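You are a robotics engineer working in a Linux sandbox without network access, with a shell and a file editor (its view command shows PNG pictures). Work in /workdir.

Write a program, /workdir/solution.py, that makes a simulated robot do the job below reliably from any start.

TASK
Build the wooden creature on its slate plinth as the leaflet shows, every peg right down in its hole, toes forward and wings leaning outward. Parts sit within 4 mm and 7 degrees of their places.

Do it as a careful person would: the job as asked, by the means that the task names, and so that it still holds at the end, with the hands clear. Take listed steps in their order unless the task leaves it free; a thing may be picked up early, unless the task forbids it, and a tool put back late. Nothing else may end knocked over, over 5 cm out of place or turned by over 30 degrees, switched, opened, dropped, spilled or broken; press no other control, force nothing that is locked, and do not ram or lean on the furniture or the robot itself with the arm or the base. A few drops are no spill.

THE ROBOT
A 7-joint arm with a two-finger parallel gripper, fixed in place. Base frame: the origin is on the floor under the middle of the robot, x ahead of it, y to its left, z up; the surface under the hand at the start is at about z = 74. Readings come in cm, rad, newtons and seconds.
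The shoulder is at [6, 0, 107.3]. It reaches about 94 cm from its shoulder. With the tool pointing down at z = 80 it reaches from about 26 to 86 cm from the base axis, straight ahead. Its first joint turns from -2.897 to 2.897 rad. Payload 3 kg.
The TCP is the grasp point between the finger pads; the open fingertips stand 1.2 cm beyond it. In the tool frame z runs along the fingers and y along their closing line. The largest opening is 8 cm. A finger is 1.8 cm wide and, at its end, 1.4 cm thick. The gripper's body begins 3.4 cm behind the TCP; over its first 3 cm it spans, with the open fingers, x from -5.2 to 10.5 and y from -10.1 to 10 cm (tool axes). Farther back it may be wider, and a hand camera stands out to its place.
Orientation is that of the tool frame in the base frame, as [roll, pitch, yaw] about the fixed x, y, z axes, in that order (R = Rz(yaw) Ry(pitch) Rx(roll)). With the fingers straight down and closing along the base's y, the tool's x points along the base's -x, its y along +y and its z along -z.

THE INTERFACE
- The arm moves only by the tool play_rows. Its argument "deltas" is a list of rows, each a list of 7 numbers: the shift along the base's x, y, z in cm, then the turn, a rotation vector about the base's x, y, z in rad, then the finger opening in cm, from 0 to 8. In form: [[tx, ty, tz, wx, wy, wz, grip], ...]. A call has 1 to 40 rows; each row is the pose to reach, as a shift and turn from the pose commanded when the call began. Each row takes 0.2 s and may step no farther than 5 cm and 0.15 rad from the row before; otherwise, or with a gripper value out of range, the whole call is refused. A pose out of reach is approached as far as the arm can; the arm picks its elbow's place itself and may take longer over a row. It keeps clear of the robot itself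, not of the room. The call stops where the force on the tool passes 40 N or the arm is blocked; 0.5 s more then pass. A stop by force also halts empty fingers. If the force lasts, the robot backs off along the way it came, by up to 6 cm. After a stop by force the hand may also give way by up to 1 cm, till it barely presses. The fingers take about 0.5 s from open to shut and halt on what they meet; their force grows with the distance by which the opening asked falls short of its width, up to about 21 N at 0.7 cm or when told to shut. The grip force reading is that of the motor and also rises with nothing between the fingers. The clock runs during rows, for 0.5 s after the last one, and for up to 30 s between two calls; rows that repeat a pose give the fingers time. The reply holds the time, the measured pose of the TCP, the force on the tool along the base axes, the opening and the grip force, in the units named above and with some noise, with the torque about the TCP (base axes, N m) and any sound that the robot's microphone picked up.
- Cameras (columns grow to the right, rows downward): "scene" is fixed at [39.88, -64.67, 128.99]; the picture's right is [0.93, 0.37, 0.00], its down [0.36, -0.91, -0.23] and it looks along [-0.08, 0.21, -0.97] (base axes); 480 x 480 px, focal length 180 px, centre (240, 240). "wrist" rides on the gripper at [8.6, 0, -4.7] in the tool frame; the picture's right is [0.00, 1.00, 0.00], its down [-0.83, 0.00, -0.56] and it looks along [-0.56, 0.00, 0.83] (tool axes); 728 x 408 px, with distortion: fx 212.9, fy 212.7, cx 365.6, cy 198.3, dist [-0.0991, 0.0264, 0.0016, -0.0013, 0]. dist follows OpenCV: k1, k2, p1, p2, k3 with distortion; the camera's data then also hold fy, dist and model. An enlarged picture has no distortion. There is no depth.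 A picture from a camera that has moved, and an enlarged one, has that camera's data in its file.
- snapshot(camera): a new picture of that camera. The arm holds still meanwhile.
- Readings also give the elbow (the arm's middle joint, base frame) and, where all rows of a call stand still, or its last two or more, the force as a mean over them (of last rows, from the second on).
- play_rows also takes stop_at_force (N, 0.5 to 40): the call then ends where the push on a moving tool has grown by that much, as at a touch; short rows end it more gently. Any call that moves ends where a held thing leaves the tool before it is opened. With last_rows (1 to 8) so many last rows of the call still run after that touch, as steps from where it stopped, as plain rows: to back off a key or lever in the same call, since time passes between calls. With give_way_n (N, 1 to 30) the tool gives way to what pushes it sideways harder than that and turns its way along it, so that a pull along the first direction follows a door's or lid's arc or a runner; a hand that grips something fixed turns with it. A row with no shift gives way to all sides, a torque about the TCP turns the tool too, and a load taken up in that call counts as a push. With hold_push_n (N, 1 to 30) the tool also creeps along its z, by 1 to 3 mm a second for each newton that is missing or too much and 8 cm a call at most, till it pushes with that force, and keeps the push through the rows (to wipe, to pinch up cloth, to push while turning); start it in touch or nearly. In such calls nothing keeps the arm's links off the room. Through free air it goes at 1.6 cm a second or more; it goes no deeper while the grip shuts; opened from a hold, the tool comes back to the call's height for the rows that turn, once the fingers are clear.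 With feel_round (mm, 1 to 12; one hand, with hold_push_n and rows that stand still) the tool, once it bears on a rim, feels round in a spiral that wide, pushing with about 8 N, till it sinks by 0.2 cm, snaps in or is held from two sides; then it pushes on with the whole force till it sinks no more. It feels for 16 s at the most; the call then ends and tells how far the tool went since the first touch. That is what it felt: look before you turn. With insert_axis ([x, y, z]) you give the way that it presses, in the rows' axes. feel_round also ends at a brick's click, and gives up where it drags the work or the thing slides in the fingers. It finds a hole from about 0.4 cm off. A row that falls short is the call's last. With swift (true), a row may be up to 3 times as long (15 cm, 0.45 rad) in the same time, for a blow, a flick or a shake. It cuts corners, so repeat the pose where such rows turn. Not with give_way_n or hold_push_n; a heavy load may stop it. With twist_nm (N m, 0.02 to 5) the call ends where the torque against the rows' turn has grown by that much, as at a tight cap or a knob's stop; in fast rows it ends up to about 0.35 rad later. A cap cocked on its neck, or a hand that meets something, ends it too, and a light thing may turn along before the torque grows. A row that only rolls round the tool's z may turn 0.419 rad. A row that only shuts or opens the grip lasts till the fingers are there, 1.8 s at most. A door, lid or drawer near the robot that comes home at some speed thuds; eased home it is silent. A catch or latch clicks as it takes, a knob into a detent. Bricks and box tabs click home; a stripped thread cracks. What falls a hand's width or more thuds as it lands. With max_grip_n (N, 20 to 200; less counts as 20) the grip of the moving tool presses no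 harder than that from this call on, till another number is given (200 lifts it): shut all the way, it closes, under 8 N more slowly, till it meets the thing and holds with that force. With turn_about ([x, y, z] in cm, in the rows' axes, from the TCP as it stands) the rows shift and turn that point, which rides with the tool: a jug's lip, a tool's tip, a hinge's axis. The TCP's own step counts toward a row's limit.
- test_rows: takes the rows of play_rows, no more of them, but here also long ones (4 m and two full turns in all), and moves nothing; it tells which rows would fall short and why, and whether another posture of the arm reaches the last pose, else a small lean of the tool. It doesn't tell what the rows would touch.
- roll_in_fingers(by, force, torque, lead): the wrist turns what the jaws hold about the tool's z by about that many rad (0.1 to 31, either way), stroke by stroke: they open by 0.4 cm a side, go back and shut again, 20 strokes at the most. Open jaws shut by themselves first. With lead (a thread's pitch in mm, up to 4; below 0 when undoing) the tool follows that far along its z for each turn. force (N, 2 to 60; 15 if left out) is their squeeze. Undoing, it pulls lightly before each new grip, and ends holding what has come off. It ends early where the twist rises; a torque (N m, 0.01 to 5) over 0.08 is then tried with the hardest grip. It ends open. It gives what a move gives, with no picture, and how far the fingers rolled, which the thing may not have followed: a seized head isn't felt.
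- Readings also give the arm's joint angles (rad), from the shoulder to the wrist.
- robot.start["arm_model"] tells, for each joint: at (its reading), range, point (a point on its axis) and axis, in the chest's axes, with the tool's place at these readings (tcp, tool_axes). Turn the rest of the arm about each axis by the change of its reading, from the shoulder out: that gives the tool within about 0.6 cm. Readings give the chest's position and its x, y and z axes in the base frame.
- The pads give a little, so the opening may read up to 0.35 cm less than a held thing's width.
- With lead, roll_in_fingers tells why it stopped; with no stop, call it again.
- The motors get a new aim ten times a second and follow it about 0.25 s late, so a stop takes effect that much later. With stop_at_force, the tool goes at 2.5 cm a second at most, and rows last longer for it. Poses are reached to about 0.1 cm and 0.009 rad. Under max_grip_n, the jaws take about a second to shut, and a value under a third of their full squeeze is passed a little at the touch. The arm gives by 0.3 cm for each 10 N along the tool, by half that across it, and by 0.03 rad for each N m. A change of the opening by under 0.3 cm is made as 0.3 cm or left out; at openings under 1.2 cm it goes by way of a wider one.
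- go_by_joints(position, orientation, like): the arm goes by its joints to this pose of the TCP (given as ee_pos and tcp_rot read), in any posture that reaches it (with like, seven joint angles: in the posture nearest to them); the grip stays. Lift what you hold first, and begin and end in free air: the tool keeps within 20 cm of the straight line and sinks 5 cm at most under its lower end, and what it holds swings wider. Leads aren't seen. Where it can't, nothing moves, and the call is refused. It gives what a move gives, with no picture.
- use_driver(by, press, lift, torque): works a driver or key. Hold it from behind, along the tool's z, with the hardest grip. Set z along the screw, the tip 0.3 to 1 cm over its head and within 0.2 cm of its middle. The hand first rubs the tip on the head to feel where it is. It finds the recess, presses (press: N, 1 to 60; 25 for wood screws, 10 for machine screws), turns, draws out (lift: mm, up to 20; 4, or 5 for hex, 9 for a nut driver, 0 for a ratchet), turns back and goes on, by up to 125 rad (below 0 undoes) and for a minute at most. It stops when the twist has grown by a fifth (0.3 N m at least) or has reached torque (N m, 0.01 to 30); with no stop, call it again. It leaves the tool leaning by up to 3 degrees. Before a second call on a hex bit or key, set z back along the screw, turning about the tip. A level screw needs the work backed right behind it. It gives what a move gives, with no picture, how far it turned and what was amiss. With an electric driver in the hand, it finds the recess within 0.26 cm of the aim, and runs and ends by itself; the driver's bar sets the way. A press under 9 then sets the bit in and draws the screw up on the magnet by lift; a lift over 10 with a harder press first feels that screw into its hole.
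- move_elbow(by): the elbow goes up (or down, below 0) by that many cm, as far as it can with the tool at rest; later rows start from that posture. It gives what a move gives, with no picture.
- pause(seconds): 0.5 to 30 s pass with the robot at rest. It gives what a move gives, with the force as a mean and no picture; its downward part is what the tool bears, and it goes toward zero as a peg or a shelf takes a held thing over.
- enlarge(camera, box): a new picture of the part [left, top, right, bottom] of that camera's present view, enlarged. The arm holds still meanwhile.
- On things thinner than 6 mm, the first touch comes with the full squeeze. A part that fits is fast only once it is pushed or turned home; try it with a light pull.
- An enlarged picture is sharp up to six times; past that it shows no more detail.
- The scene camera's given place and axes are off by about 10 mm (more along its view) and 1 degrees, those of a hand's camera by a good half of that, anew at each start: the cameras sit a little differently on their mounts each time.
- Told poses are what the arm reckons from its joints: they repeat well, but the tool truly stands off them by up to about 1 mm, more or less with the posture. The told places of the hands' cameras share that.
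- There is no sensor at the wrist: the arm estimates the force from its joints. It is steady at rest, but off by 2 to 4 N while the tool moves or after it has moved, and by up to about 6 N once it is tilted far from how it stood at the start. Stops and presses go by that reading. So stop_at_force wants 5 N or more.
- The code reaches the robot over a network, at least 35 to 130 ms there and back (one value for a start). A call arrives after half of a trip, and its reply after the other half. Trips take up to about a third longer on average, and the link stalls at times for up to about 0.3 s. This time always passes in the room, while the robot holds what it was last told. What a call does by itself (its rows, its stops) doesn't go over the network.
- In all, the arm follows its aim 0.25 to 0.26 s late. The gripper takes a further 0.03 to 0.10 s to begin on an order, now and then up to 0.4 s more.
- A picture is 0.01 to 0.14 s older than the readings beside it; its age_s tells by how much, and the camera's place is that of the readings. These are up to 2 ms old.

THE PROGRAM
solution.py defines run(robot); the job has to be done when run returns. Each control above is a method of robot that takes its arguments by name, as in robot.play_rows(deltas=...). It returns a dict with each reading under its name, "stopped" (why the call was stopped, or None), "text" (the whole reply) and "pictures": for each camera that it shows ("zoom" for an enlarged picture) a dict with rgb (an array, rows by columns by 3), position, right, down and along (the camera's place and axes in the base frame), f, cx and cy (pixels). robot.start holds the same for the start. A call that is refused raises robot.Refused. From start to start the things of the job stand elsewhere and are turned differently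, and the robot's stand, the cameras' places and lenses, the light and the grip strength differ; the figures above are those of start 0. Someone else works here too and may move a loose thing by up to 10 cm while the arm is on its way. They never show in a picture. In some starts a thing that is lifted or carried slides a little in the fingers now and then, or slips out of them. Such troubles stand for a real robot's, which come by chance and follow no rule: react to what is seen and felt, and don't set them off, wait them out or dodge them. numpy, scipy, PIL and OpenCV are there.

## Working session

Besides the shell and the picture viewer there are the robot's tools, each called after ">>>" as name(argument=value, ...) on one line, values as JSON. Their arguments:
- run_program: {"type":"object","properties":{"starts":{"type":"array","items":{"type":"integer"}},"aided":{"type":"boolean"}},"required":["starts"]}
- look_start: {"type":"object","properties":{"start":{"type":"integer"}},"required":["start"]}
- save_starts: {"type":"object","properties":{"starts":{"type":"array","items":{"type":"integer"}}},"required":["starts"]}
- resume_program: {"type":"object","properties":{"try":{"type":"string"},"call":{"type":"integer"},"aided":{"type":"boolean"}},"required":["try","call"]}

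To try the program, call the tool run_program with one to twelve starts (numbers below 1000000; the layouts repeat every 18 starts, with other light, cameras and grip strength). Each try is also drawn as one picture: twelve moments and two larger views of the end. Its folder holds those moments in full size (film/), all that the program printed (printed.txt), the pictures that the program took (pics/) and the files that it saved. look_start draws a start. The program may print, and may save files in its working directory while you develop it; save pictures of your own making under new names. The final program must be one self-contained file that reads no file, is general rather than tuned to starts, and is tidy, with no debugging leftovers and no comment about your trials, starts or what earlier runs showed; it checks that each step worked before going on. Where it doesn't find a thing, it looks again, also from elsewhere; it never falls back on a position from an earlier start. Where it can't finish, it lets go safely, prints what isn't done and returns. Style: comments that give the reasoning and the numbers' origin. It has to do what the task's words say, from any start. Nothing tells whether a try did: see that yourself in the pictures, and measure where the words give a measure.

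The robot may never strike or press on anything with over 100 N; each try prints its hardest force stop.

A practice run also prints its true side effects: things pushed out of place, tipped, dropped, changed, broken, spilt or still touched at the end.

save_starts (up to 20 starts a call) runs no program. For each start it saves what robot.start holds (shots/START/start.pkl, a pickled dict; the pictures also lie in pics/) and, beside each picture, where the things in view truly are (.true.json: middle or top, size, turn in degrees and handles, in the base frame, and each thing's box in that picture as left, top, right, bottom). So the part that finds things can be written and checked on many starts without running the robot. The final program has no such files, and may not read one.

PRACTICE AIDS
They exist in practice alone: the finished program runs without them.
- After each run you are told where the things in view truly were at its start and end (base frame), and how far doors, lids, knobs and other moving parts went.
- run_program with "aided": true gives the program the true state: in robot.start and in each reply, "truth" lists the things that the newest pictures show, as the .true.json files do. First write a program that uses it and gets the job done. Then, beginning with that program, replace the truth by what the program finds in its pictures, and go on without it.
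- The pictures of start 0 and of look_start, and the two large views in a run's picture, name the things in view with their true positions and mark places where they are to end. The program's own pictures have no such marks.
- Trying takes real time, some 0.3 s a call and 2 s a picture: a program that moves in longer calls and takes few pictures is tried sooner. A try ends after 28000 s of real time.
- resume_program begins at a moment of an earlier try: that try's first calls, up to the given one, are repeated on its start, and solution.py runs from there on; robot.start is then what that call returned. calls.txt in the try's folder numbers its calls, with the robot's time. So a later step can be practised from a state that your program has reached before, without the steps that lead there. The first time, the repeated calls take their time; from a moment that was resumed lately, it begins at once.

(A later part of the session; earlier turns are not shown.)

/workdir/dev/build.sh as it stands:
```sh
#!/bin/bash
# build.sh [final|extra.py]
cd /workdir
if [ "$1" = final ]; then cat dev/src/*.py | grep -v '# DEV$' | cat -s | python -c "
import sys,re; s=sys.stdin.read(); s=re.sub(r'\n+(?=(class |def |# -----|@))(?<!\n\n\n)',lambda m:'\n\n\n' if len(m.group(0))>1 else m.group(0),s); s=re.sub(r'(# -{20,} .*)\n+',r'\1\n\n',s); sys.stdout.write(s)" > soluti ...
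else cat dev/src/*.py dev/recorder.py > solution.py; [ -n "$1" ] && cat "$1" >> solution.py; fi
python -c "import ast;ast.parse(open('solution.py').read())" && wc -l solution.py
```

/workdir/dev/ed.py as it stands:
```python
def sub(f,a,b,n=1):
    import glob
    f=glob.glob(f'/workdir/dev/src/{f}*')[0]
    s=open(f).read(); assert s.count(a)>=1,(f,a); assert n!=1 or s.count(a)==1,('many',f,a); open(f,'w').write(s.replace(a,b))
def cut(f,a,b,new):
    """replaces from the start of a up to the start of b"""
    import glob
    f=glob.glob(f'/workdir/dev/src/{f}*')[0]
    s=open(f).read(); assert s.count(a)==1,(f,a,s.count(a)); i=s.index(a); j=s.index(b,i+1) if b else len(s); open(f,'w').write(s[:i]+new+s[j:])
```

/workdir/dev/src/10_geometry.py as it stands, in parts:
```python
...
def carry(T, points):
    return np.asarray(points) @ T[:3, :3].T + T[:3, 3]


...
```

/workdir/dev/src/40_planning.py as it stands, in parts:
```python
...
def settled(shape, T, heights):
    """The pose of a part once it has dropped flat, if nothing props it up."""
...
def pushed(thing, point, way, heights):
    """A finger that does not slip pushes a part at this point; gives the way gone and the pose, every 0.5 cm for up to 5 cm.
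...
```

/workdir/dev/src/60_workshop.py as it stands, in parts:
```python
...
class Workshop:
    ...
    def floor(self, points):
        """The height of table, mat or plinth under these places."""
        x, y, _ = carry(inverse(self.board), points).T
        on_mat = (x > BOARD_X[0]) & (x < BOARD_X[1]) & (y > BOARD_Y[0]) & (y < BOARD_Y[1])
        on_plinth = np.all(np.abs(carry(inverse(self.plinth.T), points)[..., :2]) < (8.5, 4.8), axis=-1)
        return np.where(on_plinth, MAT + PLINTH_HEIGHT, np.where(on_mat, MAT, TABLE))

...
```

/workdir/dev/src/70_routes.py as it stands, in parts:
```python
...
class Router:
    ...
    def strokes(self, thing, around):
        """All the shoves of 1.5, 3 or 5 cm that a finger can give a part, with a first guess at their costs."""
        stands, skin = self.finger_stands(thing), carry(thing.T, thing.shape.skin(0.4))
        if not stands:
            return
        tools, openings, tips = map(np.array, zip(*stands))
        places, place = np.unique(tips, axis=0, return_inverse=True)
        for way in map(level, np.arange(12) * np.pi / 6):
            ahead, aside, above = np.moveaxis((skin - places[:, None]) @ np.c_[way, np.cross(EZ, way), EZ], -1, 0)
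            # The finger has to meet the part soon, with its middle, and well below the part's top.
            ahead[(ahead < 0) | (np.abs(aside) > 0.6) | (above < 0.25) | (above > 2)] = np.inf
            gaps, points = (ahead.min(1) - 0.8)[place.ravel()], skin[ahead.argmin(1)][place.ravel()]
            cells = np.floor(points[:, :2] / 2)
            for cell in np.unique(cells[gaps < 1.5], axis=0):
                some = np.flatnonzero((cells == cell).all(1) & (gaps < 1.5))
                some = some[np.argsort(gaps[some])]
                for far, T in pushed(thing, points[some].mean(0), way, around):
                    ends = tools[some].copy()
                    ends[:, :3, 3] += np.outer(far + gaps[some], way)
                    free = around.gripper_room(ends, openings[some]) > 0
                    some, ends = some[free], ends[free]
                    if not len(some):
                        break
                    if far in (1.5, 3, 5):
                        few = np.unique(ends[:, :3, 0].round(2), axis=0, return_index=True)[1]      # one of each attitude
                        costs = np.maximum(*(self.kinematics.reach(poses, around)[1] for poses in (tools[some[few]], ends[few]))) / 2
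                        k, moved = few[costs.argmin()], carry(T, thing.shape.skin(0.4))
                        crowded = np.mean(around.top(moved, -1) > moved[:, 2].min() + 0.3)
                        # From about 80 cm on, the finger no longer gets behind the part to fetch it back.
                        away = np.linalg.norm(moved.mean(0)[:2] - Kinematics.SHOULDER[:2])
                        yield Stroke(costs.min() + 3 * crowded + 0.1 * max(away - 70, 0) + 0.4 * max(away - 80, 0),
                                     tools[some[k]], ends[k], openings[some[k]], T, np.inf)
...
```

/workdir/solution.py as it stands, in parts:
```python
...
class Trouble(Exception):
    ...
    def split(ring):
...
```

```bash
cd /workdir && cat dev/src/40_planning.py
```

```text
# ---------------------------------------------------------------------------- room to move

class Heights:
    """How high things stand on and around the board, widened by several margins.

    The hand always comes from above, so all that is under a thing's top counts as taken.
    """
    CELL, LOW, SIZE = 0.125, np.array([-70.0, -55.0]), np.array([1120, 880])
    MARGINS = np.array([0.1, 0.25, 0.5, 0.9, 1.5, 2.2])
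    ARM_MARGINS = np.array([0.5, 1.5, 3.0])
    RISES = np.array([0.05, 0.07, 0.35, 0.63, 1.05, 1.54])      # heights are better known than places

    def __init__(self, board, things, under=None):
        self.board, self.into = board, inverse(board)
        if under is None:
            self.layers = np.zeros((len(self.MARGINS), *self.SIZE), np.float32)
            self.layers += (TABLE - MAT + self.RISES)[:, None, None]
        else:
            self.layers = under.layers.copy()
        for thing in things:
            for (corners, _), planes in zip(thing.shape.pieces, thing.shape.planes):
                T = self.into @ thing.T
                self._add(carry(T, corners), planes @ inverse(T))

    def plus(self, things):
        return Heights(self.board, things, self)

    def _add(self, corners, planes):
        low, high = (np.clip((v - self.LOW) / self.CELL, 0, self.SIZE).astype(int)
                     for v in (corners.min(0)[:2] - 2.5, corners.max(0)[:2] + 2.5))
        if np.any(high <= low):
            return
        x, y = (self.LOW[i] + (np.arange(low[i], high[i]) + 0.5) * self.CELL for i in (0, 1))
        top, bottom = np.full((len(x), len(y)), corners[:, 2].max()), -np.inf
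        for a, b, c, d in planes:
            z = -(a * x[:, None] + b * y + d - 0.01) / (c if abs(c) > 1e-4 else 1e-4)
            top, bottom = (np.minimum(top, z), bottom) if c > -1e-4 else (top, np.maximum(bottom, z))
        top = np.where((top > bottom) & (top > corners[:, 2].min()), top, -99).astype(np.float32)
        for layer, margin, rise in zip(self.layers, self.MARGINS, self.RISES):
            disc = cv2.getStructuringElement(cv2.MORPH_ELLIPSE, (2 * round(margin / self.CELL) + 1,) * 2)
            patch = layer[low[0]:high[0], low[1]:high[1]]
            np.maximum(patch, cv2.dilate(top, disc) + rise, out=patch)

    def _cells(self, local):
        i, j = (np.clip((local[..., k] - float(self.LOW[k])) / self.CELL, 0, int(self.SIZE[k]) - 1).astype(np.int32) for k in (0, 1))
        return i * int(self.SIZE[1]) + j

    def top(self, points, layer=0):
        """The height of what stands at these places, or within that layer's margin of them."""
        cells = self._cells(carry(self.into, points))
        return self.layers[layer].ravel()[cells] - self.RISES[layer] + self.board[2, 3]

    def room(self, poses, points):
        """For each pose, the widest margin that all the points keep; 0 if they keep none."""
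        if len(poses) > 1000:       # a few at a time, to spare memory
            return np.concatenate([self.room(poses[k:k + 1000], points) for k in range(0, len(poses), 1000)])
        poses, points = np.float32(self.into @ np.asarray(poses)), np.float32(points)
        kept = np.full(len(poses), len(self.MARGINS))
        for some in (points[::12], points):     # a few points rule out most poses, and fast
            free = np.flatnonzero(kept)
            local = poses[free, :3, :3] @ some.T + poses[free, :3, 3:]
            cells, z = self._cells(np.moveaxis(local, 1, -1)), local[:, 2]
            for k, layer in enumerate(self.layers):
                clear = (z > layer.ravel()[cells]).all(1) & (kept[free] > k)
                kept[free[~clear]] = k
                free, cells, z = free[clear], cells[clear], z[clear]
        return np.r_[0, self.MARGINS][kept]

    def balls(self):
        """On a 1 cm grid, how low the middle of one of the arm's balls may come, for each of ARM_MARGINS."""
        tops = self.layers[0].reshape(self.SIZE[0] // 8, 8, -1, 8).max((1, 3))
        lows = []
        for radius in Kinematics.BALL + self.ARM_MARGINS:
            x, y = np.mgrid[-int(radius):int(radius) + 1, -int(radius):int(radius) + 1]
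            squared = radius ** 2 - x ** 2 - y ** 2
            lows.append(grey_dilation(tops, footprint=squared > 0, structure=np.sqrt(np.abs(squared))))
        return np.array(lows)

    def arm_room(self, centres):
        """For each posture, how many of the margins all of its balls keep."""
        local = carry(self.into, centres)
        i, j = np.moveaxis(np.clip((local[..., :2] - self.LOW).astype(int), 0, self.SIZE // 8 - 1), -1, 0)
        return (local[..., 2] > self.balls[:, i, j]).all(-1).sum(0)

    def finger_room(self, poses, opening):
        room = np.full(len(poses), np.inf)
        for side in finger_poses(0):
            fingers, free = poses @ side, room > 0
            fingers[:, :3, 3] += fingers[:, :3, 1] * np.reshape(opening, (-1, 1)) / 2
            room[free] = np.minimum(room[free], self.room(fingers[free], FINGER.skin(0.4)))
        return room

    def gripper_room(self, poses, opening):
        """The hand's body is sampled coarsely, so 0.4 cm of its margin do not count."""
        poses = np.asarray(poses)
        room = self.finger_room(poses, opening)
        room[room > 0] = np.clip(self.room(poses[room > 0], HAND.skin(1.2)) - 0.4, 0, room[room > 0])
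        return room


class Kinematics:
    """The arm's model, to tell beforehand how well it reaches a pose."""
    SHOULDER = np.array([6.0, 0.0, 107.3])
    BALL = 5.3                  # the links are covered with balls of this radius
    # The forearm's balls, back from the wrist and to the left: it bends round the wrist on that side.
    FOREARM = np.array([(38, 0), (32, 0), (26, 0), (21, 0.5), (16, 1.5), (16, 4.5), (11, 3), (11, 6), (5.5, 4.5),
                        (5.5, 7.5), (0, -1), (0, 4.5), (0, 8.5)])

    def __init__(self, start):
        model, axes, chest = start["arm_model"], np.array(start["chest axes"]).T, np.array(start["chest position"])
        self.at, (self.low, self.high) = np.array(model["at"]), np.array(model["range"]).T.copy()
        self.low[3] = 0.45      # here the elbow is stretched; beyond, it would bend the other way
        self.points, self.axes = np.array(model["point"]) @ axes.T + chest, unit(np.array(model["axis"]) @ axes.T)
        self.tool = pose(axes @ model["tcp"] + chest, Rotation.from_matrix(axes @ np.array(model["tool_axes"]).T).as_matrix())
        self.cross = np.array([np.cross(np.eye(3), axis) for axis in self.axes])
        _, _, (points,), (axes,) = self.forward(np.array([(0, 0.5, 0, 1.7, 0, 0.9, 0)]))
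        self.back, self.left = np.sign(axes[4] @ (points[3] - points[4])), np.sign(axes[5] @ EY)

    def forward(self, q):
        """For many postures: the tool's place and axes, and the joints' points and axes."""
        R, t, points, axes = np.tile(np.eye(3), (len(q), 1, 1)), np.zeros((len(q), 3)), [], []
        for point, axis, K, angle in zip(self.points, self.axes, self.cross, (q - self.at).T[..., None, None]):
            points.append(R @ point + t)
            axes.append(R @ axis)
            R = R @ (np.eye(3) + np.sin(angle) * K + (1 - np.cos(angle)) * (K @ K))
            t = points[-1] - R @ point
        return R @ self.tool[:3, 3] + t, R @ self.tool[:3, :3], np.stack(points, 1), np.stack(axes, 1)

    def solve(self, poses, q, steps, elbow_up=False):
        """Goes from the postures q by the least joint motion, as the robot does; also tells which got there."""
        for step in range(steps + 1):
            p, R, points, axes = self.forward(q)
            turns = turn_vector(poses[:, :3, :3] @ R.transpose(0, 2, 1))
            error = np.c_[(poses[:, :3, 3] - p) / 30, turns][..., None]     # 30 cm count as much as a radian
            if step == steps or not elbow_up and np.abs(error).max() < 1e-3:
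                break
            J = np.concatenate([np.cross(axes, p[:, None] - points) / 30, axes], 2).transpose(0, 2, 1)
            ease = np.zeros((len(q), 7, 1))
            if elbow_up and step < steps - 3:
                ease[:, :3, 0] = 0.1 * np.cross(axes[:, :3], points[:, 3:4] - points[:, :3])[..., 2]
            JT = J.transpose(0, 2, 1)
            inverted = JT @ np.linalg.inv(J @ JT + 1e-4 * np.eye(6))
            move = (inverted @ error + np.clip(ease - inverted @ (J @ ease), -0.2, 0.2))[..., 0]
            move *= 0.5 / np.maximum(np.abs(move).max(1), 0.5)[:, None]
            q = np.clip(q + move, self.low + 0.08, self.high - 0.08)
        return q, np.linalg.norm(error[..., 0], axis=1) < 0.005

    def strain(self, q, heights):
        """How near postures come to the joints' limits and the links to things; infinite where they would touch."""
        p, R, points, axes = self.forward(q)
        forearm = points[:, None, 4] + (self.FOREARM * (self.back, self.left)) @ axes[:, 4:6]
        wrist = p[:, None] - np.array([[17], [21], [25]]) * R[:, None, :, 2]
        near = np.array([np.inf, 1.5, 0.4, 0])[heights.arm_room(np.concatenate([forearm, wrist], 1))]
        tight = np.maximum(0, 0.5 - np.minimum(q - self.low, self.high - q))
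        stretched = np.maximum(0, 1.15 - q[:, 3])           # from here on, less than 4 cm of reach are left
        return near + 6 * (tight ** 2).sum(1) + 3 * stretched ** 2 + 0.12 * q[:, 4] ** 2

    def reach(self, poses, heights):
        """The easiest posture with the elbow up for each pose, out of three ways to set the wrist, and its strain."""
        poses, wrists = np.asarray(poses), np.array([(0, 0.9), (1.5, 0.9), (-1.5, 0.9)])
        many, (twist, bend) = np.repeat(poses, len(wrists), 0), np.tile(wrists, (len(poses), 1)).T
        azimuth = np.arctan2(many[:, 1, 3], many[:, 0, 3] - self.SHOULDER[0])
        q = np.tile([0, 0.5, 0, 1.7, 0, 0, (self.low[6] + self.high[6]) / 2], (len(many), 1))
        q[:, 0], q[:, 4], q[:, 5] = azimuth, twist, bend
        _, R, _, axes = self.forward(q)
        q[:, 6] += (turn_vector(many[:, :3, :3] @ R.transpose(0, 2, 1)) * axes[:, 6]).sum(1).clip(-2.6, 2.6)
        q, there = self.solve(many, q, 20, elbow_up=True)
        strain = np.where(there, self.strain(q, heights), np.inf).reshape(len(poses), -1)
        return q.reshape(len(poses), -1, 7)[np.arange(len(poses)), strain.argmin(1)], strain.min(1)


# ---------------------------------------------------------------------------- grasps

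GAP = 0.3                       # each finger passes a part by at least this much


def spare(shape, into):
    """How far above its place a part in a rough grasp may have to be let go. A crest drops the rest of the way into a hole."""
    return 0.2 if not into else 1.2 if shape in (RED_CREST, ORANGE_CREST) else 0.0


class Grasps:
    """Ways to hold a part: the tool's poses in the part's frame, with widths and costs.

    Firm grasps square the part up between the pads; the others will do to shift it, but not to build it in.
    Grasps of the same way differ by a small shift only.
    """

    def __init__(self, found, firm):
        self.poses, self.widths, self.costs, ways = map(np.array, zip(*found))
        self.ways, self.firm = np.unique(ways, axis=0, return_inverse=True)[1].ravel(), firm
        self.dev_pinches = ways[:, 0]  # DEV


def pad_places(skin, width):
    """Places of the pads about a pinch, with how poor their hold is there. The skin is in the tool's frame."""
    x, y, z = skin.T
    out = np.abs(y) - width / 2
    faces = [skin[(out > -0.09) & (side * y > 0)] for side in (1, -1)]
    proud, wide, high = skin[out > 0.07], skin[out > GAP - 0.1], skin[z < -2.9 + 0.3]
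    for dx, dz in itertools.product((0, 0.25, -0.25, 0.5, -0.5, 0.75, -0.75), (0, -0.35, -0.6, -0.75, -0.9, -1.05)):
        def under_pad(points, margin, back=PAD_Z[0]):
            return ((np.abs(points[:, 0] - dx) < PAD_X + margin) & (points[:, 2] - dz < PAD_Z[1] + margin)
                    & (points[:, 2] - dz > back - margin))
        rise, aside = dz - high[:, 2], high[:, 0] - dx
        # The part keeps 0.5 cm from the palm, the box on one side of it, and the camera and its bracket on the other.
        headroom = np.array([np.inf, 3.8, 2.9, 5.5, 4.3])[np.digitize(aside, (-5.7, -2.5, 2.5, 6.6))]
        if under_pad(proud, 0.08).any() or under_pad(wide, 0.08, -9).any() or np.any(rise > headroom):
            continue
        # The pads' corners count less: there the hold depends on how well the part was located.
        area = min(under_pad(f, 0).sum() + under_pad(f, -0.2).sum() for f in faces) * 0.12 ** 2 / 2
        if area > 0.15:
            yield (dx, 0, dz), 0.55 / (area + 0.1) + 0.3 * np.hypot(dx, dz + 0.35)


@functools.lru_cache(maxsize=None)
def firm_grasps(shape):
    """The pads on each of the part's pinches, coming from all round."""
    skin, found = shape.skin(0.12), []
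    for pinch, (centre, line, cost) in enumerate(shape.pinches):
        across = (skin - centre) @ line
        near = np.linalg.norm(np.cross(skin - centre, line), axis=1) < 0.35
        low, high = across[near].min(), across[near].max()
        centre, width = centre + line * (low + high) / 2, high - low
        first = unit(np.cross(line, np.cross(line, EZ if abs(line[2]) < 0.9 else EY)))
        # A push on the peg tries to turn the part about the closing line, which only friction resists.
        cost += 0.3 * abs(np.cross(centre, EZ) @ line)
        for step, side in itertools.product(range(48), (1, -1)):
            approach = turn(line * step * np.pi / 24) @ first
            T = pose(centre, np.c_[np.cross(side * line, approach), side * line, approach])
            # A wing that the camera sees edge-on can't be measured in the fingers.
            blind = (shape in WINGS) * ramp(-abs(unit(carry(T, EYE) - centre) @ shape.pinches[0][1]), -0.45, -0.2)
            found += [(T @ pose(shift), width, cost + poor + blind, (pinch, step, side))
                      for shift, poor in pad_places(carry(inverse(T), skin), width)]
    return Grasps(found, True)


def holding_places(skin, cell=0.1):
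    """Tries the pads all over a part, whose skin is given in the tool's axes; gives places, widths and costs.

    They hold where the two spots that they touch lie opposite, the part does not taper much there,
    and it lies well within the pads: with less than 0.35 cm of overlap, they ride up over its edge.
    """
    low = skin[:, ::2].min(0) - 1.3
    cells = np.round((skin[:, ::2] - low) / cell).astype(int)
    size, pad = cells.max(0) + 14, np.ones((19, 18))        # rows run along the tool's x, columns along its z
    flat, touches, spots, taper, bulge, shallow = np.ravel_multi_index(cells.T, size), [], [], 0, 0, False
    for y in (skin[:, 1], -skin[:, 1]):
        relief = np.full(size.prod(), y.min() - 1)
        np.maximum.at(relief, flat, y)
        relief = np.float32(relief.reshape(size))
        touch = cv2.dilate(relief, pad, anchor=(5, 9))
        weight = np.exp((y - y.max()) / 0.05)
        total, x, z = (cv2.sepFilter2D(np.bincount(flat, weight * v, size.prod()).reshape(size), -1, pad[0], pad[:, 0],
                                       anchor=(5, 9), borderType=cv2.BORDER_CONSTANT) for v in (1, skin[:, 0], skin[:, 2]))
        touches.append(touch)
        spots.append(np.stack([x, z]) / (total + 1e-300))
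        # How the touch changes if the pad is 0.3 cm off, and what the pad has to pass on its way in.
        taper = np.maximum(taper, cv2.morphologyEx(touch, cv2.MORPH_GRADIENT, np.ones((7, 5))))
        bulge = np.maximum(bulge, np.maximum.accumulate(touch, 1) - touch)
        shallow = shallow | np.array([touch - cv2.dilate(relief, pad[2:-2, :-short], anchor=(5, 7)) > 0.2 for short in (4, 5, 7)])
    width = sum(touches)
    skew = np.linalg.norm(spots[0] - spots[1], axis=0) / np.maximum(width, 0.1)
    good = (width > 0.5) & (width < 8 - 2 * GAP) & (taper < 0.35) & (skew < 0.35) & (bulge < 0.1) & ~shallow[0]
    i, j = np.nonzero(good[:, :round((1.3 + 2.9) / cell)])  # any deeper, and the part would meet the palm
    places = np.c_[low[0] + i * cell, (touches[0] - touches[1])[i, j] / 2, low[1] + j * cell]
    return places, width[i, j], 0.8 + 4 * taper[i, j] + 3 * skew[i, j] + 0.4 * shallow[1:, i, j].sum(0)


@functools.lru_cache(maxsize=6)
def rough_holds(shape, down):
    """For each attitude of the hand, its holding places on a part that lies with this way down; all in the part's frame."""
    skin, holds = shape.skin(0.1) - shape.centre_of_mass, []
    for yaw, roll, pitch in itertools.product(np.arange(24) * np.pi / 24, np.arange(-3, 4) * 0.17, np.arange(-4, 5) * 0.2):
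        R = turn_onto(-EZ, down) @ turn(yaw * EZ) @ turn(roll * EX) @ turn(pitch * EY + np.pi * EY)
        places, widths, costs = holding_places(skin @ R)
        some = np.round(places[:, 0] / 0.1) % 2 == 0        # across the fingers, every other one will do
        holds.append((R, places[some], widths[some], costs[some] + 0.1 * np.abs(places[some, 0])))
    return holds


def rough_grasps(thing, heights):
    """Ways to lift a part out of a tight place: for each attitude of the hand, the best few that the fingers fit."""
    shape, found = thing.shape, []
    for way, (R, places, widths, costs) in enumerate(rough_holds(shape, tuple(-thing.T[2, :3].round(2)))):
        tools = np.tile(pose(R=R), (len(places), 1, 1))
        tools[:, :3, 3] = shape.centre_of_mass + places @ R.T
        room = heights.finger_room(thing.T @ tools, widths + 2 * GAP)
        order = np.argsort(costs + 0.1 / np.maximum(room, 0.01))
        order = order[room[order] > 0]
        cells = np.floor(places[:, ::2] / shape.radius * (4, 9))        # one for each of these is enough
        for k in order[np.unique(cells[order], axis=0, return_index=True)[1]]:
            found += [(tools[k] @ flip, widths[k], costs[k], (-1, way, side, int(places[k, 0] // 2)))
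                      for side, flip in enumerate(finger_poses(0))]
    return Grasps(found, False) if found else None


def settled(shape, T, heights):
    """The pose of a part once it has dropped flat, if nothing props it up."""
    under = heights.top(carry(T, shape.skin(0.4)))
    if np.mean(under > under.min() + 0.1) > 0.02:
        return T
    down = T[:3, :3] @ min(shape.rests, key=lambda down: T[2, :3] @ down)
    T = turned_about(T, turn_onto(down, -EZ), carry(T, shape.centre_of_mass))
    return shifted(T, (under.min() - carry(T, shape.corners)[:, 2].min()) * EZ)


def pushed(thing, point, way, heights):
    """A finger that does not slip pushes a part at this point; gives the way gone and the pose, every 0.5 cm for up to 5 cm.

    By the usual model of slow pushing, it turns the more, the farther the push passes its centre.
    """
    shape, T, skin = thing.shape, thing.T, thing.shape.skin(0.4)
    spread = np.mean(np.sum(((skin - shape.centre_of_mass) @ T[:2, :3].T) ** 2, 1))

    def sunk(T):
        points = carry(T, skin)
        return np.sum(heights.top(points) > points[:, 2] + 0.3)

    for gone in np.arange(1, 11) / 2:
        lever = (point - carry(T, shape.centre_of_mass)) * (1, 1, 0)
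        spin = 0.5 * np.cross(lever, way) / (spread + lever @ lever)
        steps = (shifted(turned_about(T, turn(share * spin), point), 0.5 * way) for share in (1, 0.5, 0))
        T, point = next((step for step in steps if sunk(step) <= sunk(thing.T)), None), point + 0.5 * way   # held back, it turns less
        if T is None:
            return
        yield gone, settled(shape, T, heights)


class Station:
    """A pose of a part, where it is or is to be, with the cost of each grasp there."""

    def __init__(self, shape, T, heights, kinematics, into=None, grasps=None, before=0.0, most=None):
        """into is the thing that takes the part's peg here.

        Given what the grasps have cost before, only so many of the most promising are worked out.
        """
        grasps = grasps or firm_grasps(shape)
        self.T, self.into, self.grasps = T, into, grasps
        # A horn is round, so it can be taken, and set in, turned any way about its axis.
        spins = [pose(R=turn(EZ * a)) for a in np.arange(24 if shape is HORN and grasps.firm else 1) * np.pi / 12]
        tools = np.stack([T @ spin @ grasps.poses for spin in spins])
        tilt = np.arccos(np.clip(-tools[..., 2, 2], -1, 1))
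        roll = np.abs(tools[..., 2, 1])
        costs = np.where((tilt < 1.6) & (roll < 0.55) & np.isfinite(before), 0.6 * tilt ** 2 + 2 * roll ** 2, np.inf)
        costs[costs + before > np.sort(costs + before, None)[:most][-1]] = np.inf
        spin, grasp = np.nonzero(np.isfinite(costs))
        room = np.full(len(grasp), np.inf)
        for back in (0, 1.5, 4):
            free = room > 0
            backed = tools[spin[free], grasp[free]] @ pose((0, 0, -back))
            room[free] = np.minimum(room[free], heights.gripper_room(backed, grasps.widths[grasp[free]] + 2 * GAP))
        costs[spin, grasp] += np.where(room > 0, 0.1 / np.maximum(room, 0.01), np.inf)
        spin, grasp = np.nonzero(np.isfinite(costs))
        if len(grasp):
            # Grasps of one way are reached alike, but for the arm's last centimetres. The farthest stands for them all.
            far = np.linalg.norm(tools[spin, grasp, :3, 3] - Kinematics.SHOULDER, axis=1)
            spin, grasp, band = (values[np.argsort(-far)] for values in (spin, grasp, np.maximum(far, 80) // 0.4))
            _, first, same = np.unique(np.c_[spin, grasps.ways[grasp], band], axis=0, return_index=True, return_inverse=True)
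            lowest = tools[spin[first], grasp[first]].copy()
            lowest[:, 2, 3] -= 0.3
            q, strain = kinematics.reach(lowest, heights)
            # The hand has to get there and away again, with the part and without it.
            away = lowest @ pose((0, 0, -4))
            away[:, 2, 3] += 2
            q, there = kinematics.solve(away, q, 6)
            costs[spin, grasp] += ((strain + np.where(there, kinematics.strain(q, heights), np.inf)) / 2)[same.ravel()]
        self.tools, self.costs = tools[costs.argmin(0), np.arange(costs.shape[1])], costs.min(0)


class Move:
    """The cheapest grasp that suits two stations. The cost takes in the move itself, and what is to follow."""

    def __init__(self, here, there, onward=0.0):
        grasps = here.grasps
        costs = 2.5 + grasps.costs + here.costs + there.costs + onward
        k = costs.argmin()
        self.cost, self.width, self.firm, self.into = costs[k], grasps.widths[k], grasps.firm, there.into
        self.risk = grasps.costs[k] + here.costs[k] if np.isfinite(self.cost) else np.inf       # that of the taking alone
        self.on_part = inverse(here.T) @ here.tools[k]
        self.goal = there.tools[k] @ inverse(self.on_part)
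        self.dev = f"{self.cost:.1f} p{grasps.dev_pinches[k]} w{self.width:.1f} g{grasps.costs[k]:.1f} t{np.degrees(np.arccos(-here.tools[k][2, 2].clip(-1, 1))):.0f}/{np.degrees(np.arccos(-there.tools[k][2, 2].clip(-1, 1))):.0f} c{here.costs[k]:.1f}/{there.costs[k]:.1f} {there.into.shape.name if there.into else 'table'}"  # DEV


def cheapest(moves):
    return min(moves, key=lambda move: move.cost)


def costs_onward(stops, goal):
    """For each stop, the cost of the way from it to the goal, by up to two other stops."""
    rest = {stop: Move(stop, goal).cost for stop in stops}
    for _ in range(2):
        rest = {stop: min([rest[stop]] + [Move(stop, on, rest[on]).cost for on in stops if rest[on] < rest[stop]])
                for stop in stops}
    return rest
```

```bash
cd /workdir && cat dev/v2.py; cat dev/top.py; sed -n 1,200p dev/lib.py | grep -n "def \|class "; grep -n "SHOVE\|shoved\|TROUBLE\|MOVE right\|MOVE left" runs/033_start37/log.txt | cut -c1-200 | head -30
```

```text
from top import *
import time
n,c=sys.argv[1].rsplit(':',1)
b=at_call(G,n,int(c)+1); w=b.shop; R=b.router
t=[t for t in w.parts if t.shape.name==sys.argv[2]][0]
if len(sys.argv)>4: t.T=np.vstack([eval(sys.argv[4]),(0,0,0,1)])
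ims=[]; T=t.T
H=w.heights(without=t); print(t.middle,R.ease(t,H)); t0=time.time(); best=R.stroke(t); print('time',time.time()-t0,len(R.dev_options)); c=t.middle
for o in sorted(R.dev_options,key=lambda o:o.cost+o.ease)[:14]:
    t.T=o.T; im,px=plan_view(w,c,10,12); t.T=T
    for X in t.shape.pieces: cv2.polylines(im,[cv2.convexHull(px(carry(T,X[0])))],True,(255,255,255))
    for P,col in ((o[1],(0,255,0)),(o[2],(0,0,255))):
        for F in finger_poses(o[3]): cv2.polylines(im,[cv2.convexHull(px(carry(P@F,FINGER.pieces[0][0])))],True,col)
    cv2.putText(im,'%.1f e%.1f'%(o.cost,o.ease),(5,20),0,.55,(0,0,0),2); ims.append(im)
sheet(ims,h=238,out=sys.argv[3])
# top.py "K:name"...: plan view round a part (x of the base to the top)
from lib import *
G=src(); globals().update(G); ims=[]
COL=dict(teal=(140,140,0),purple=(160,40,120),peg=(120,180,220),holder=(50,90,150),grey=(150,150,150),cream=(200,230,240),yellow=(0,220,240),red=(0,0,220),orange=(0,130,250),any=(90,90,90),pale=(200,230,240))
def plan_view(w,c,half=14,sc=16):
    im=np.full((2*half*sc,2*half*sc,3),(170,205,225),'u1'); P=[]
    for t in [Thing(BOARD,w.board),Thing(SURROUNDINGS,w.board),*w.things()]:
        for p,col in t.shape.pieces: X=carry(t.T,p); P.append((X[:,2].max() if t.shape is not SURROUNDINGS else 0,X,col))
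    px=lambda X:np.int32(np.c_[c[1]-X[:,1],c[0]-X[:,0]]*sc+half*sc)
    for z,X,col in sorted(P,key=lambda p:p[0]): cv2.fillConvexPoly(im,cv2.convexHull(px(X)),COL[col])
    d=c[:2]-(6,0); d=d/np.linalg.norm(d); a=px(np.array([np.r_[c[:2]-d*8,0],np.r_[c[:2]-d*12,0]])); cv2.arrowedLine(im,tuple(a[0]),tuple(a[1]),(0,0,0),2)
    return im,px
if __name__=='__main__':
  for a in sys.argv[1:]:
    k,name=a.split(':'); w=mockshop(G,int(k))
    for t in w.parts:
        if t.shape.name.endswith(name):
            r=np.linalg.norm(t.middle[:2]-(6,0))
            if name=='horn' and r<75: continue
            im,px=plan_view(w,t.middle,12,12); z=carry(t.T,t.shape.corners)[:,2]
            cv2.putText(im,f'{k} {t.shape.name[:5]} r{r:.0f} z{z.min():.1f}-{z.max():.1f}',(5,20),0,.55,(0,0,0),2); ims.append(im)
  sheet(ims,h=240)
3:def src(*pre):
11:def pics(run):
16:def overlay(G,view,items,reach=.1,sc=1.5,crop=True,pad=25):
27:def sheet(ims,h=300,W=1700,out='/workdir/dev/t.png'):
34:class Refused(Exception): pass
35:class Done(BaseException): pass
36:def unpack(rep):
38:def rundir(n): a,b=str(n).split(':'); return glob.glob(f'/workdir/runs/{int(a):03d}_start{b}')[0]
39:class Replay:
41:    def __init__(s,n,stop=None):
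43:    def __getattr__(s,n):
44:        def f(**kw):
52:class Mock:
55:    def __init__(s,n,G):
58:    def rep(s):
60:    def go(s,deltas):
65:    def play_rows(s,deltas,**kw):
70:    def test_rows(s,deltas): s.calls+=1; return dict(text='ok' if s.go(deltas)[2] else 'would fall short')
71:    def go_by_joints(s,position,orientation,like):
73:    def move_elbow(s,by): s.q=s.k.solve(s.T[None],s.q,20,True)[0]; return s.rep()
74:    def enlarge(s,camera,box): s.calls+=1; return dict(pictures=dict(zoom=s.start['pictures']['wrist']))
76:def truth(n):
78:def draw(G,view,things,sc=1,col=(255,255,255),im=None):
84:def report(G,shop,n):
91:def mockshop(G,k):
94:def at_call(G,n,call):
109:def load_rec(d,first=False):
120:def start_of(n):
15:[71] TROUBLE the front leg is no longer where it was
239:[609] MOVE left wing 12.0 p-1 w4.3 g1.5 t35/43 c0.7/1.2 holder
260:[646] MOVE left wing 4.7 p1 w0.6 g1.5 t19/18 c0.4/0.3 body
279:[694] SHOVE right wing [76.3 45.9 76.2] [73.1 51.5 76.2] 0
281:[703]   shoved ([-0.03, 0.01, -0.05], [0.003, 0.0, 0.006]) [-0.8 -2.1 -2.6] None
286:[717] SHOVE right wing [63.9 56.8 75.6] [69.  56.8 75.6] 8
287:[722]   shoved ([-0.54, 0.05, -0.42], [-0.009, -0.0, 0.001]) [-0.1  0.4 -0.8] stopped in row 13: the force on the tool changed by as much as was asked; the commanded pose now lies on the row's lin
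290:[732] SHOVE right wing [65.2 56.8 75.6] [70.1 59.7 75.6] 8
292:[740]   shoved ([0.09, -0.01, -0.05], [0.006, -0.002, -0.001]) [-1.2 -0.5 -1.6] None
301:[758] SHOVE right wing [66.  56.6 75.6] [71.3 56.6 75.6] 8
302:[763]   shoved ([0.02, -0.19, -0.05], [0.006, 0.003, -0.004]) [-5.1  1.2 -1.1] None
311:[781] MOVE right wing inf p0 w0.6 g1.4 t91/15 cinf/0.2 body
312:[781] TROUBLE there is no way to take the right wing to its seat
333:[823] SHOVE right wing [70.4 52.9 76.2] [67.8 57.4 76.2] 8
334:[828]   shoved ([-0.05, -0.0, -0.02], [0.003, 0.001, -0.004]) [ 0.2 -0.7 -0.9] None
343:[846] MOVE right wing inf p0 w0.6 g1.4 t90/15 cinf/0.2 body
344:[846] TROUBLE there is no way to take the right wing to its seat
364:[885] MOVE right wing inf p0 w0.6 g1.4 t90/15 cinf/0.2 body
365:[885] TROUBLE there is no way to take the right wing to its seat
386:[927] MOVE right wing inf p0 w0.6 g1.4 t91/15 cinf/0.2 body
387:[927] TROUBLE there is no way to take the right wing to its seat
408:[969] MOVE right wing inf p0 w0.6 g1.4 t90/15 cinf/0.2 body
409:[969] TROUBLE there is no way to take the right wing to its seat
430:[1011] SHOVE right wing [70.5 52.9 76.2] [67.7 57.7 76.2] 8
431:[1016]   shoved ([0.05, 0.01, 0.01], [0.004, -0.004, -0.0]) [-1.8 -0.8 -1.6] None
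440:[1034] MOVE right wing inf p0 w0.6 g1.4 t90/15 cinf/0.2 body
441:[1034] TROUBLE there is no way to take the right wing to its seat
456:[1066] MOVE right wing inf p0 w0.6 g1.4 t91/15 cinf/0.2 body
457:[1066] TROUBLE there is no way to take the right wing to its seat
478:[1106] MOVE right wing inf p0 w0.6 g1.4 t92/15 cinf/0.2 body
```

```bash
cd /workdir/dev && sed -n 270,300p ../runs/033_start37/log.txt | cut -c1-220; export OMP_NUM_THREADS=1; time python v2.py 33:37:682 "right wing" t.png
```

```text
[671]   in hand 0.92 ([0.0, 0.01, -0.01], [-0.004, -0.002, 0.001]) 0.57
[671]   seen ([0.02, -0.01, 0.04], [0.006, -0.005, -0.002])
[672]   opened 2.28 [-0.7 -1.1 -0.2]
[682]     elbow [-0.35 -0.35 -0.14] [0.02 0.  ] 
[683] SEAT left wing 3 0.88 ([-0.03, 0.04, 0.06], [-0.014, 0.0, 0.007])
[686]     elbow [0.22 0.22 0.  ] [0.04 0.  ] 
[693]     elbow [ 0.3   0.13 -0.01] [0.05 0.  ] 
[694] inspect right wing 3 [('right wing', 0.87)]
[694]   moved by ([0.07, 0.08, 0.04], [0.018, -0.015, 0.001]) [71.78 50.96 75.04]
[694] SHOVE right wing [76.3 45.9 76.2] [73.1 51.5 76.2] 0
[699]     elbow [-0.3  -0.13  0.01] [0.06 0.  ] 
[703]   shoved ([-0.03, 0.01, -0.05], [0.003, 0.0, 0.006]) [-0.8 -2.1 -2.6] None
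[707]     elbow [0.22 0.22 0.  ] [0.02 0.  ] 
[714]     elbow [ 0.3   0.12 -0.01] [0.08 0.  ] 
[717] inspect right wing 3 [('right wing', 0.89)]
[717]   moved by ([-1.15, 2.0, -3.11], [0.102, 0.12, -0.018]) [71.48 51.81 74.61]
[717] SHOVE right wing [63.9 56.8 75.6] [69.  56.8 75.6] 8
[722]   shoved ([-0.54, 0.05, -0.42], [-0.009, -0.0, 0.001]) [-0.1  0.4 -0.8] stopped in row 13: the force on the tool changed by as much as was asked; the commanded pose now lies on the row's line, as far along as the t
[732] inspect right wing 3 [('right wing', 0.91)]
[732]   moved by ([-0.99, -0.09, 0.4], [-0.001, 0.07, 0.018]) [74.92 52.13 74.58]
[732] SHOVE right wing [65.2 56.8 75.6] [70.1 59.7 75.6] 8
[736]     elbow [0.14 0.14 0.01] [0.01 0.  ] 
[740]   shoved ([0.09, -0.01, -0.05], [0.006, -0.002, -0.001]) [-1.2 -0.5 -1.6] None
[745]     by way out
[748]     by joints
[749]     bend 0
[752]     by way out
[755]     by joints
[756]     bend 0
[758] inspect right wing 3 [('right wing', 0.93)]
[758]   moved by ([-1.29, -0.39, 1.42], [0.003, -0.398, -0.115]) [75.77 51.94 74.56]
[71.748 50.96  75.057] 5.734672629428866
time 21.31305241584778 21
real	0m26.308s
user	0m26.077s
sys	0m0.168s
```

View /workdir/dev/t.png

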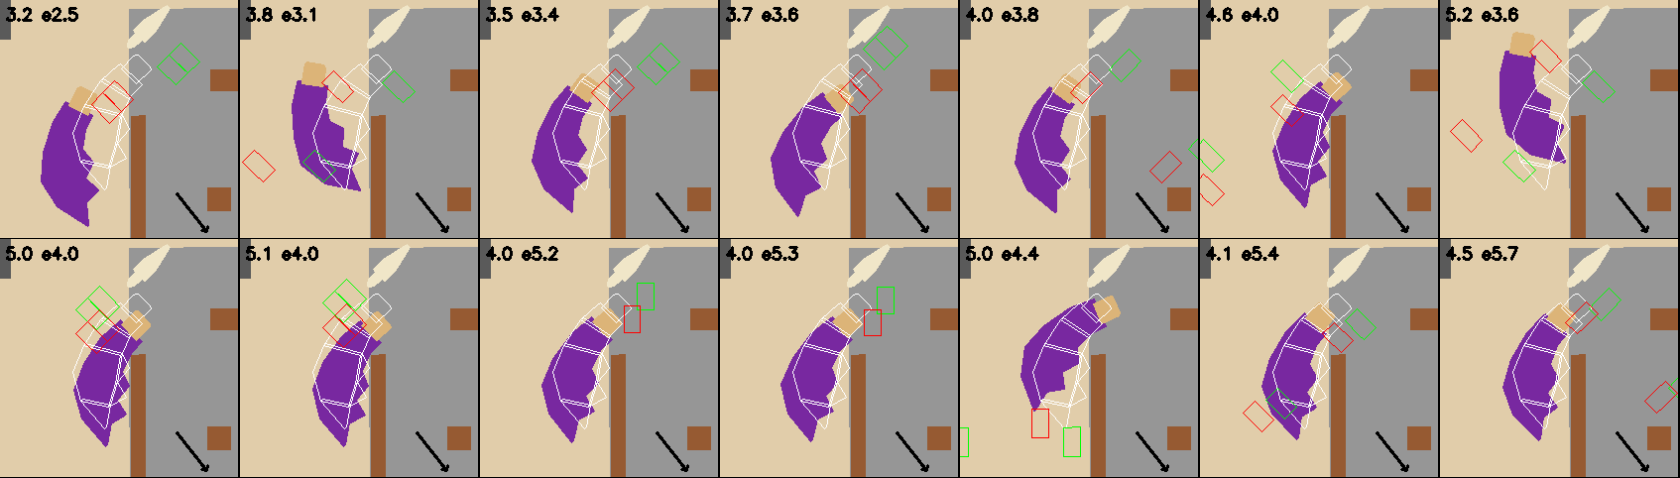

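```bash
cd /workdir/dev && cat > /tmp/e.py <<'E'
from ed import *
sub('40','''def pushed(thing, point, way, heights):
    """A finger that does not slip pushes a part at this point; gives the way gone and the pose, every 0.5 cm for up to 5 cm.

    By the usual model of slow pushing, it turns the more, the farther the push passes its centre.
    """''','''def pushed(thing, point, way, tip, heights):
    """A finger that does not slip pushes a part at this point; gives the way gone and the pose, every 0.5 cm for up to 5 cm.

    By the usual model of slow pushing, it turns the more, the farther the push passes its centre.
    The push ends where the part is held back, or drops off an edge to below the height of the finger's tip.
    """''')
sub('40','''        yield gone, settled(shape, T, heights)
''','''        dropped = settled(shape, T, heights)
        yield gone, dropped
        points = carry(dropped, skin)
        if not np.any((np.linalg.norm((points - point)[:, :2], axis=1) < 1) & (points[:, 2] > tip + 0.25)):
            return
''')
sub('70','''                for far, T in pushed(thing, points[some].mean(0), way, around):
''','''                course = list(pushed(thing, points[some].mean(0), way, tips[some[0], 2], around))
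                for far, T in course:
''')
sub('70','''                    if far in (1.5, 3, 5):''','''                    if far in (1.5, 3, course[-1][0]):''')
sub('70','''            cells = np.floor(points[:, :2] / 2)''','''            cells = np.c_[np.floor(points[:, :2] / 2), tips[:, 2]]''')
sub('70','''All the shoves of 1.5, 3 or 5 cm that''','''All the short, middling and long shoves that''')
E
PYTHONPATH=. python /tmp/e.py; cat >> v2.py <<'E'
for o in sorted(R.dev_options,key=lambda o:o.cost+o.ease)[:3]: print(o.T[:3].round(3).tolist())
E
export OMP_NUM_THREADS=1; time python v2.py 33:37:682 "right wing" t.png
```

```text
[71.748 50.96  75.057] 5.734672629428866
time 23.723087549209595 25
[[0.475, 0.242, -0.846, 72.555], [0.88, -0.131, 0.456, 54.335], [0.0, -0.961, -0.275, 74.296]]
[[0.151, 0.272, -0.95, 74.655], [0.989, -0.042, 0.145, 54.86], [-0.0, -0.961, -0.275, 74.296]]
[[0.595, 0.221, -0.772, 73.732], [0.803, -0.164, 0.573, 52.612], [0.0, -0.961, -0.275, 74.296]]
real	0m28.466s
user	0m28.256s
sys	0m0.188s
```

View /workdir/dev/t.png

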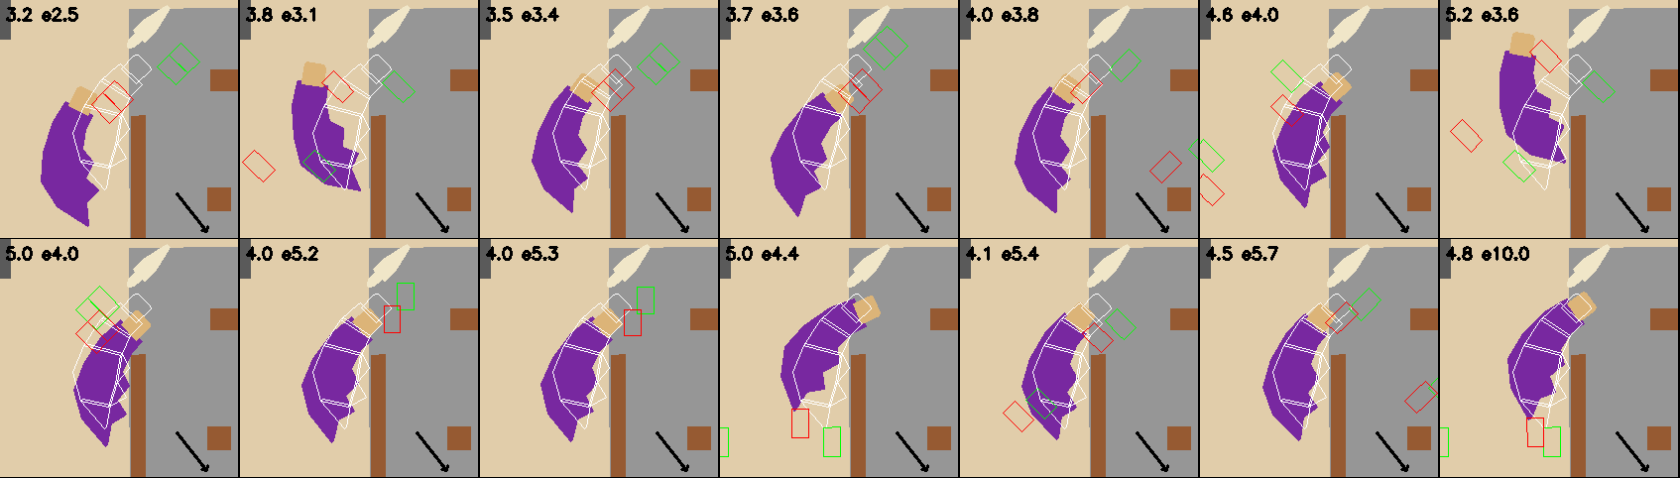

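```bash
cd /workdir/dev && cat > /tmp/e.py <<'E'
from ed import *
sub('40','''(points[:, 2] > tip + 0.25)''','''(points[:, 2] > tip + 0.4)''')
E
PYTHONPATH=. python /tmp/e.py; export OMP_NUM_THREADS=1; time python v2.py 33:37:682 "right wing" t.png
```

```text
[71.748 50.96  75.057] 5.734672629428866
time 20.979600429534912 23
[[0.763, 0.178, -0.621, 72.949], [0.646, -0.21, 0.734, 51.545], [0.0, -0.961, -0.275, 74.296]]
[[0.715, 0.239, -0.657, 73.916], [0.698, -0.309, 0.646, 50.016], [-0.049, -0.92, -0.388, 75.103]]
[[0.642, 0.211, -0.737, 74.305], [0.767, -0.177, 0.617, 51.742], [0.0, -0.961, -0.275, 74.296]]
real	0m25.533s
user	0m25.376s
sys	0m0.148s
```

View /workdir/dev/t.png

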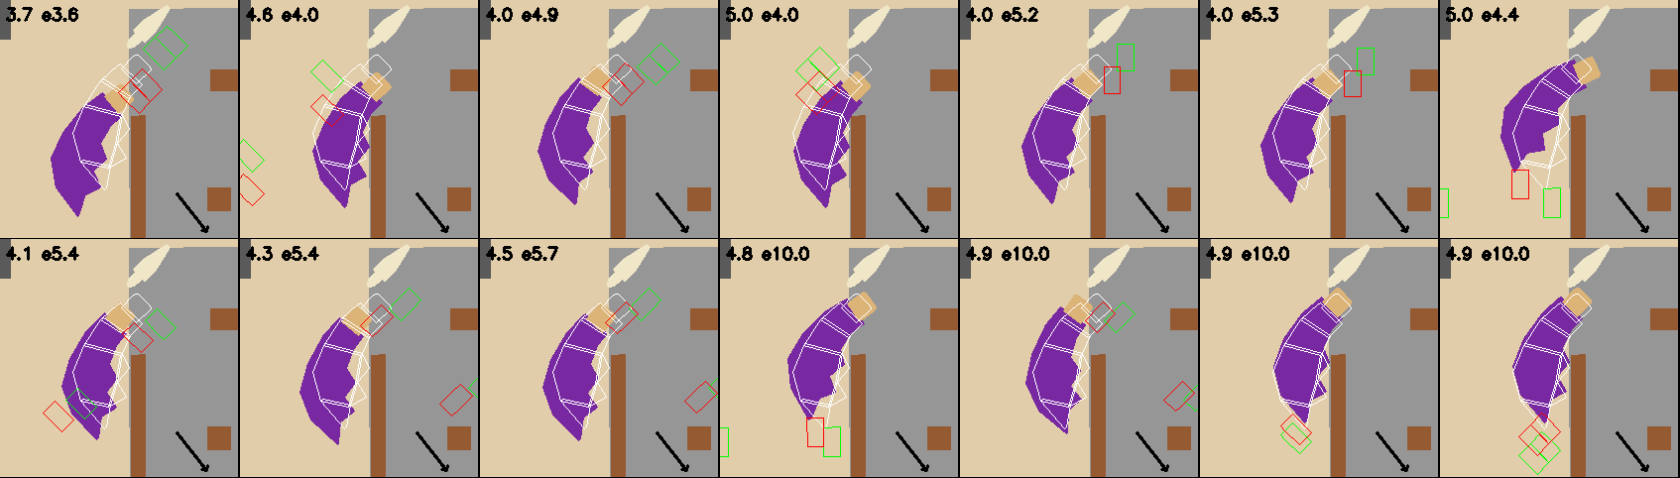

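```bash
cd /workdir/dev && export OMP_NUM_THREADS=1; time python v2.py 33:37:682 "right wing" t.png "[[0.68, 0.2, -0.705, 74.6], [0.733, -0.187, 0.654, 50.9], [0.0, -0.961, -0.275, 74.296]]"
```

```text
[70.899 51.662 74.543] inf
time 27.474873542785645 40
[[0.903, 0.118, -0.412, 70.802], [0.429, -0.248, 0.869, 51.858], [0.001, -0.961, -0.276, 74.313]]
[[0.849, 0.144, -0.507, 72.321], [0.528, -0.233, 0.817, 51.073], [0.0, -0.961, -0.275, 74.296]]
[[0.863, 0.137, -0.485, 72.291], [0.504, -0.237, 0.83, 51.111], [0.0, -0.961, -0.275, 74.296]]
real	0m31.902s
user	0m31.699s
sys	0m0.188s
```

View /workdir/dev/t.png

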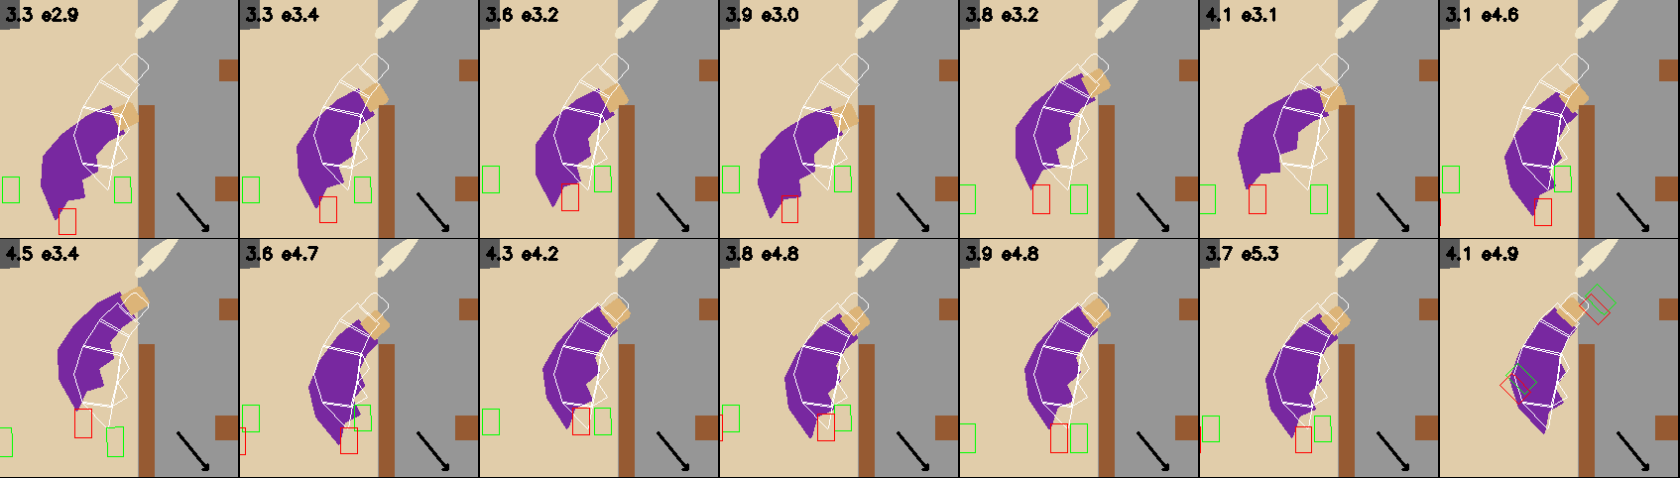

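```bash
cd /workdir && dev/build.sh && python - <<'E'
import ast,builtins,sys
src=open('/workdir/solution.py').read(); t=ast.parse(src)
defined=set(dir(builtins))
for n in ast.walk(t):
    if isinstance(n,(ast.FunctionDef,ast.ClassDef)): defined.add(n.name)
    elif isinstance(n,ast.Name) and isinstance(n.ctx,ast.Store): defined.add(n.id)
    elif isinstance(n,ast.arg): defined.add(n.arg)
    elif isinstance(n,ast.alias): defined.add((n.asname or n.name).split('.')[0])
    elif isinstance(n,ast.ExceptHandler): defined.add(n.name)
print({n.id for n in ast.walk(t) if isinstance(n,ast.Name)}-defined)
attrs={n.attr for n in ast.walk(t) if isinstance(n,ast.Attribute) and isinstance(n.ctx,ast.Store)}|defined
print({n.attr for n in ast.walk(t) if isinstance(n,ast.Attribute) and isinstance(n.value,(ast.Name,ast.Attribute)) and (getattr(n.value,'id',None) or n.value.attr) in ('self','shop','arm','router','thing','move','hand','view','shape','camera')}-attrs)
E
free -m; df -h /workdir | tail -1
```

```text
2653 solution.py
{'REC'}
set()
               total        used        free      shared  buff/cache   available
Mem:            3987         388        3541          13         276        3598
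Swap:              0           0           0
/dev/vda        252G  2.3G   79G   3% /
```

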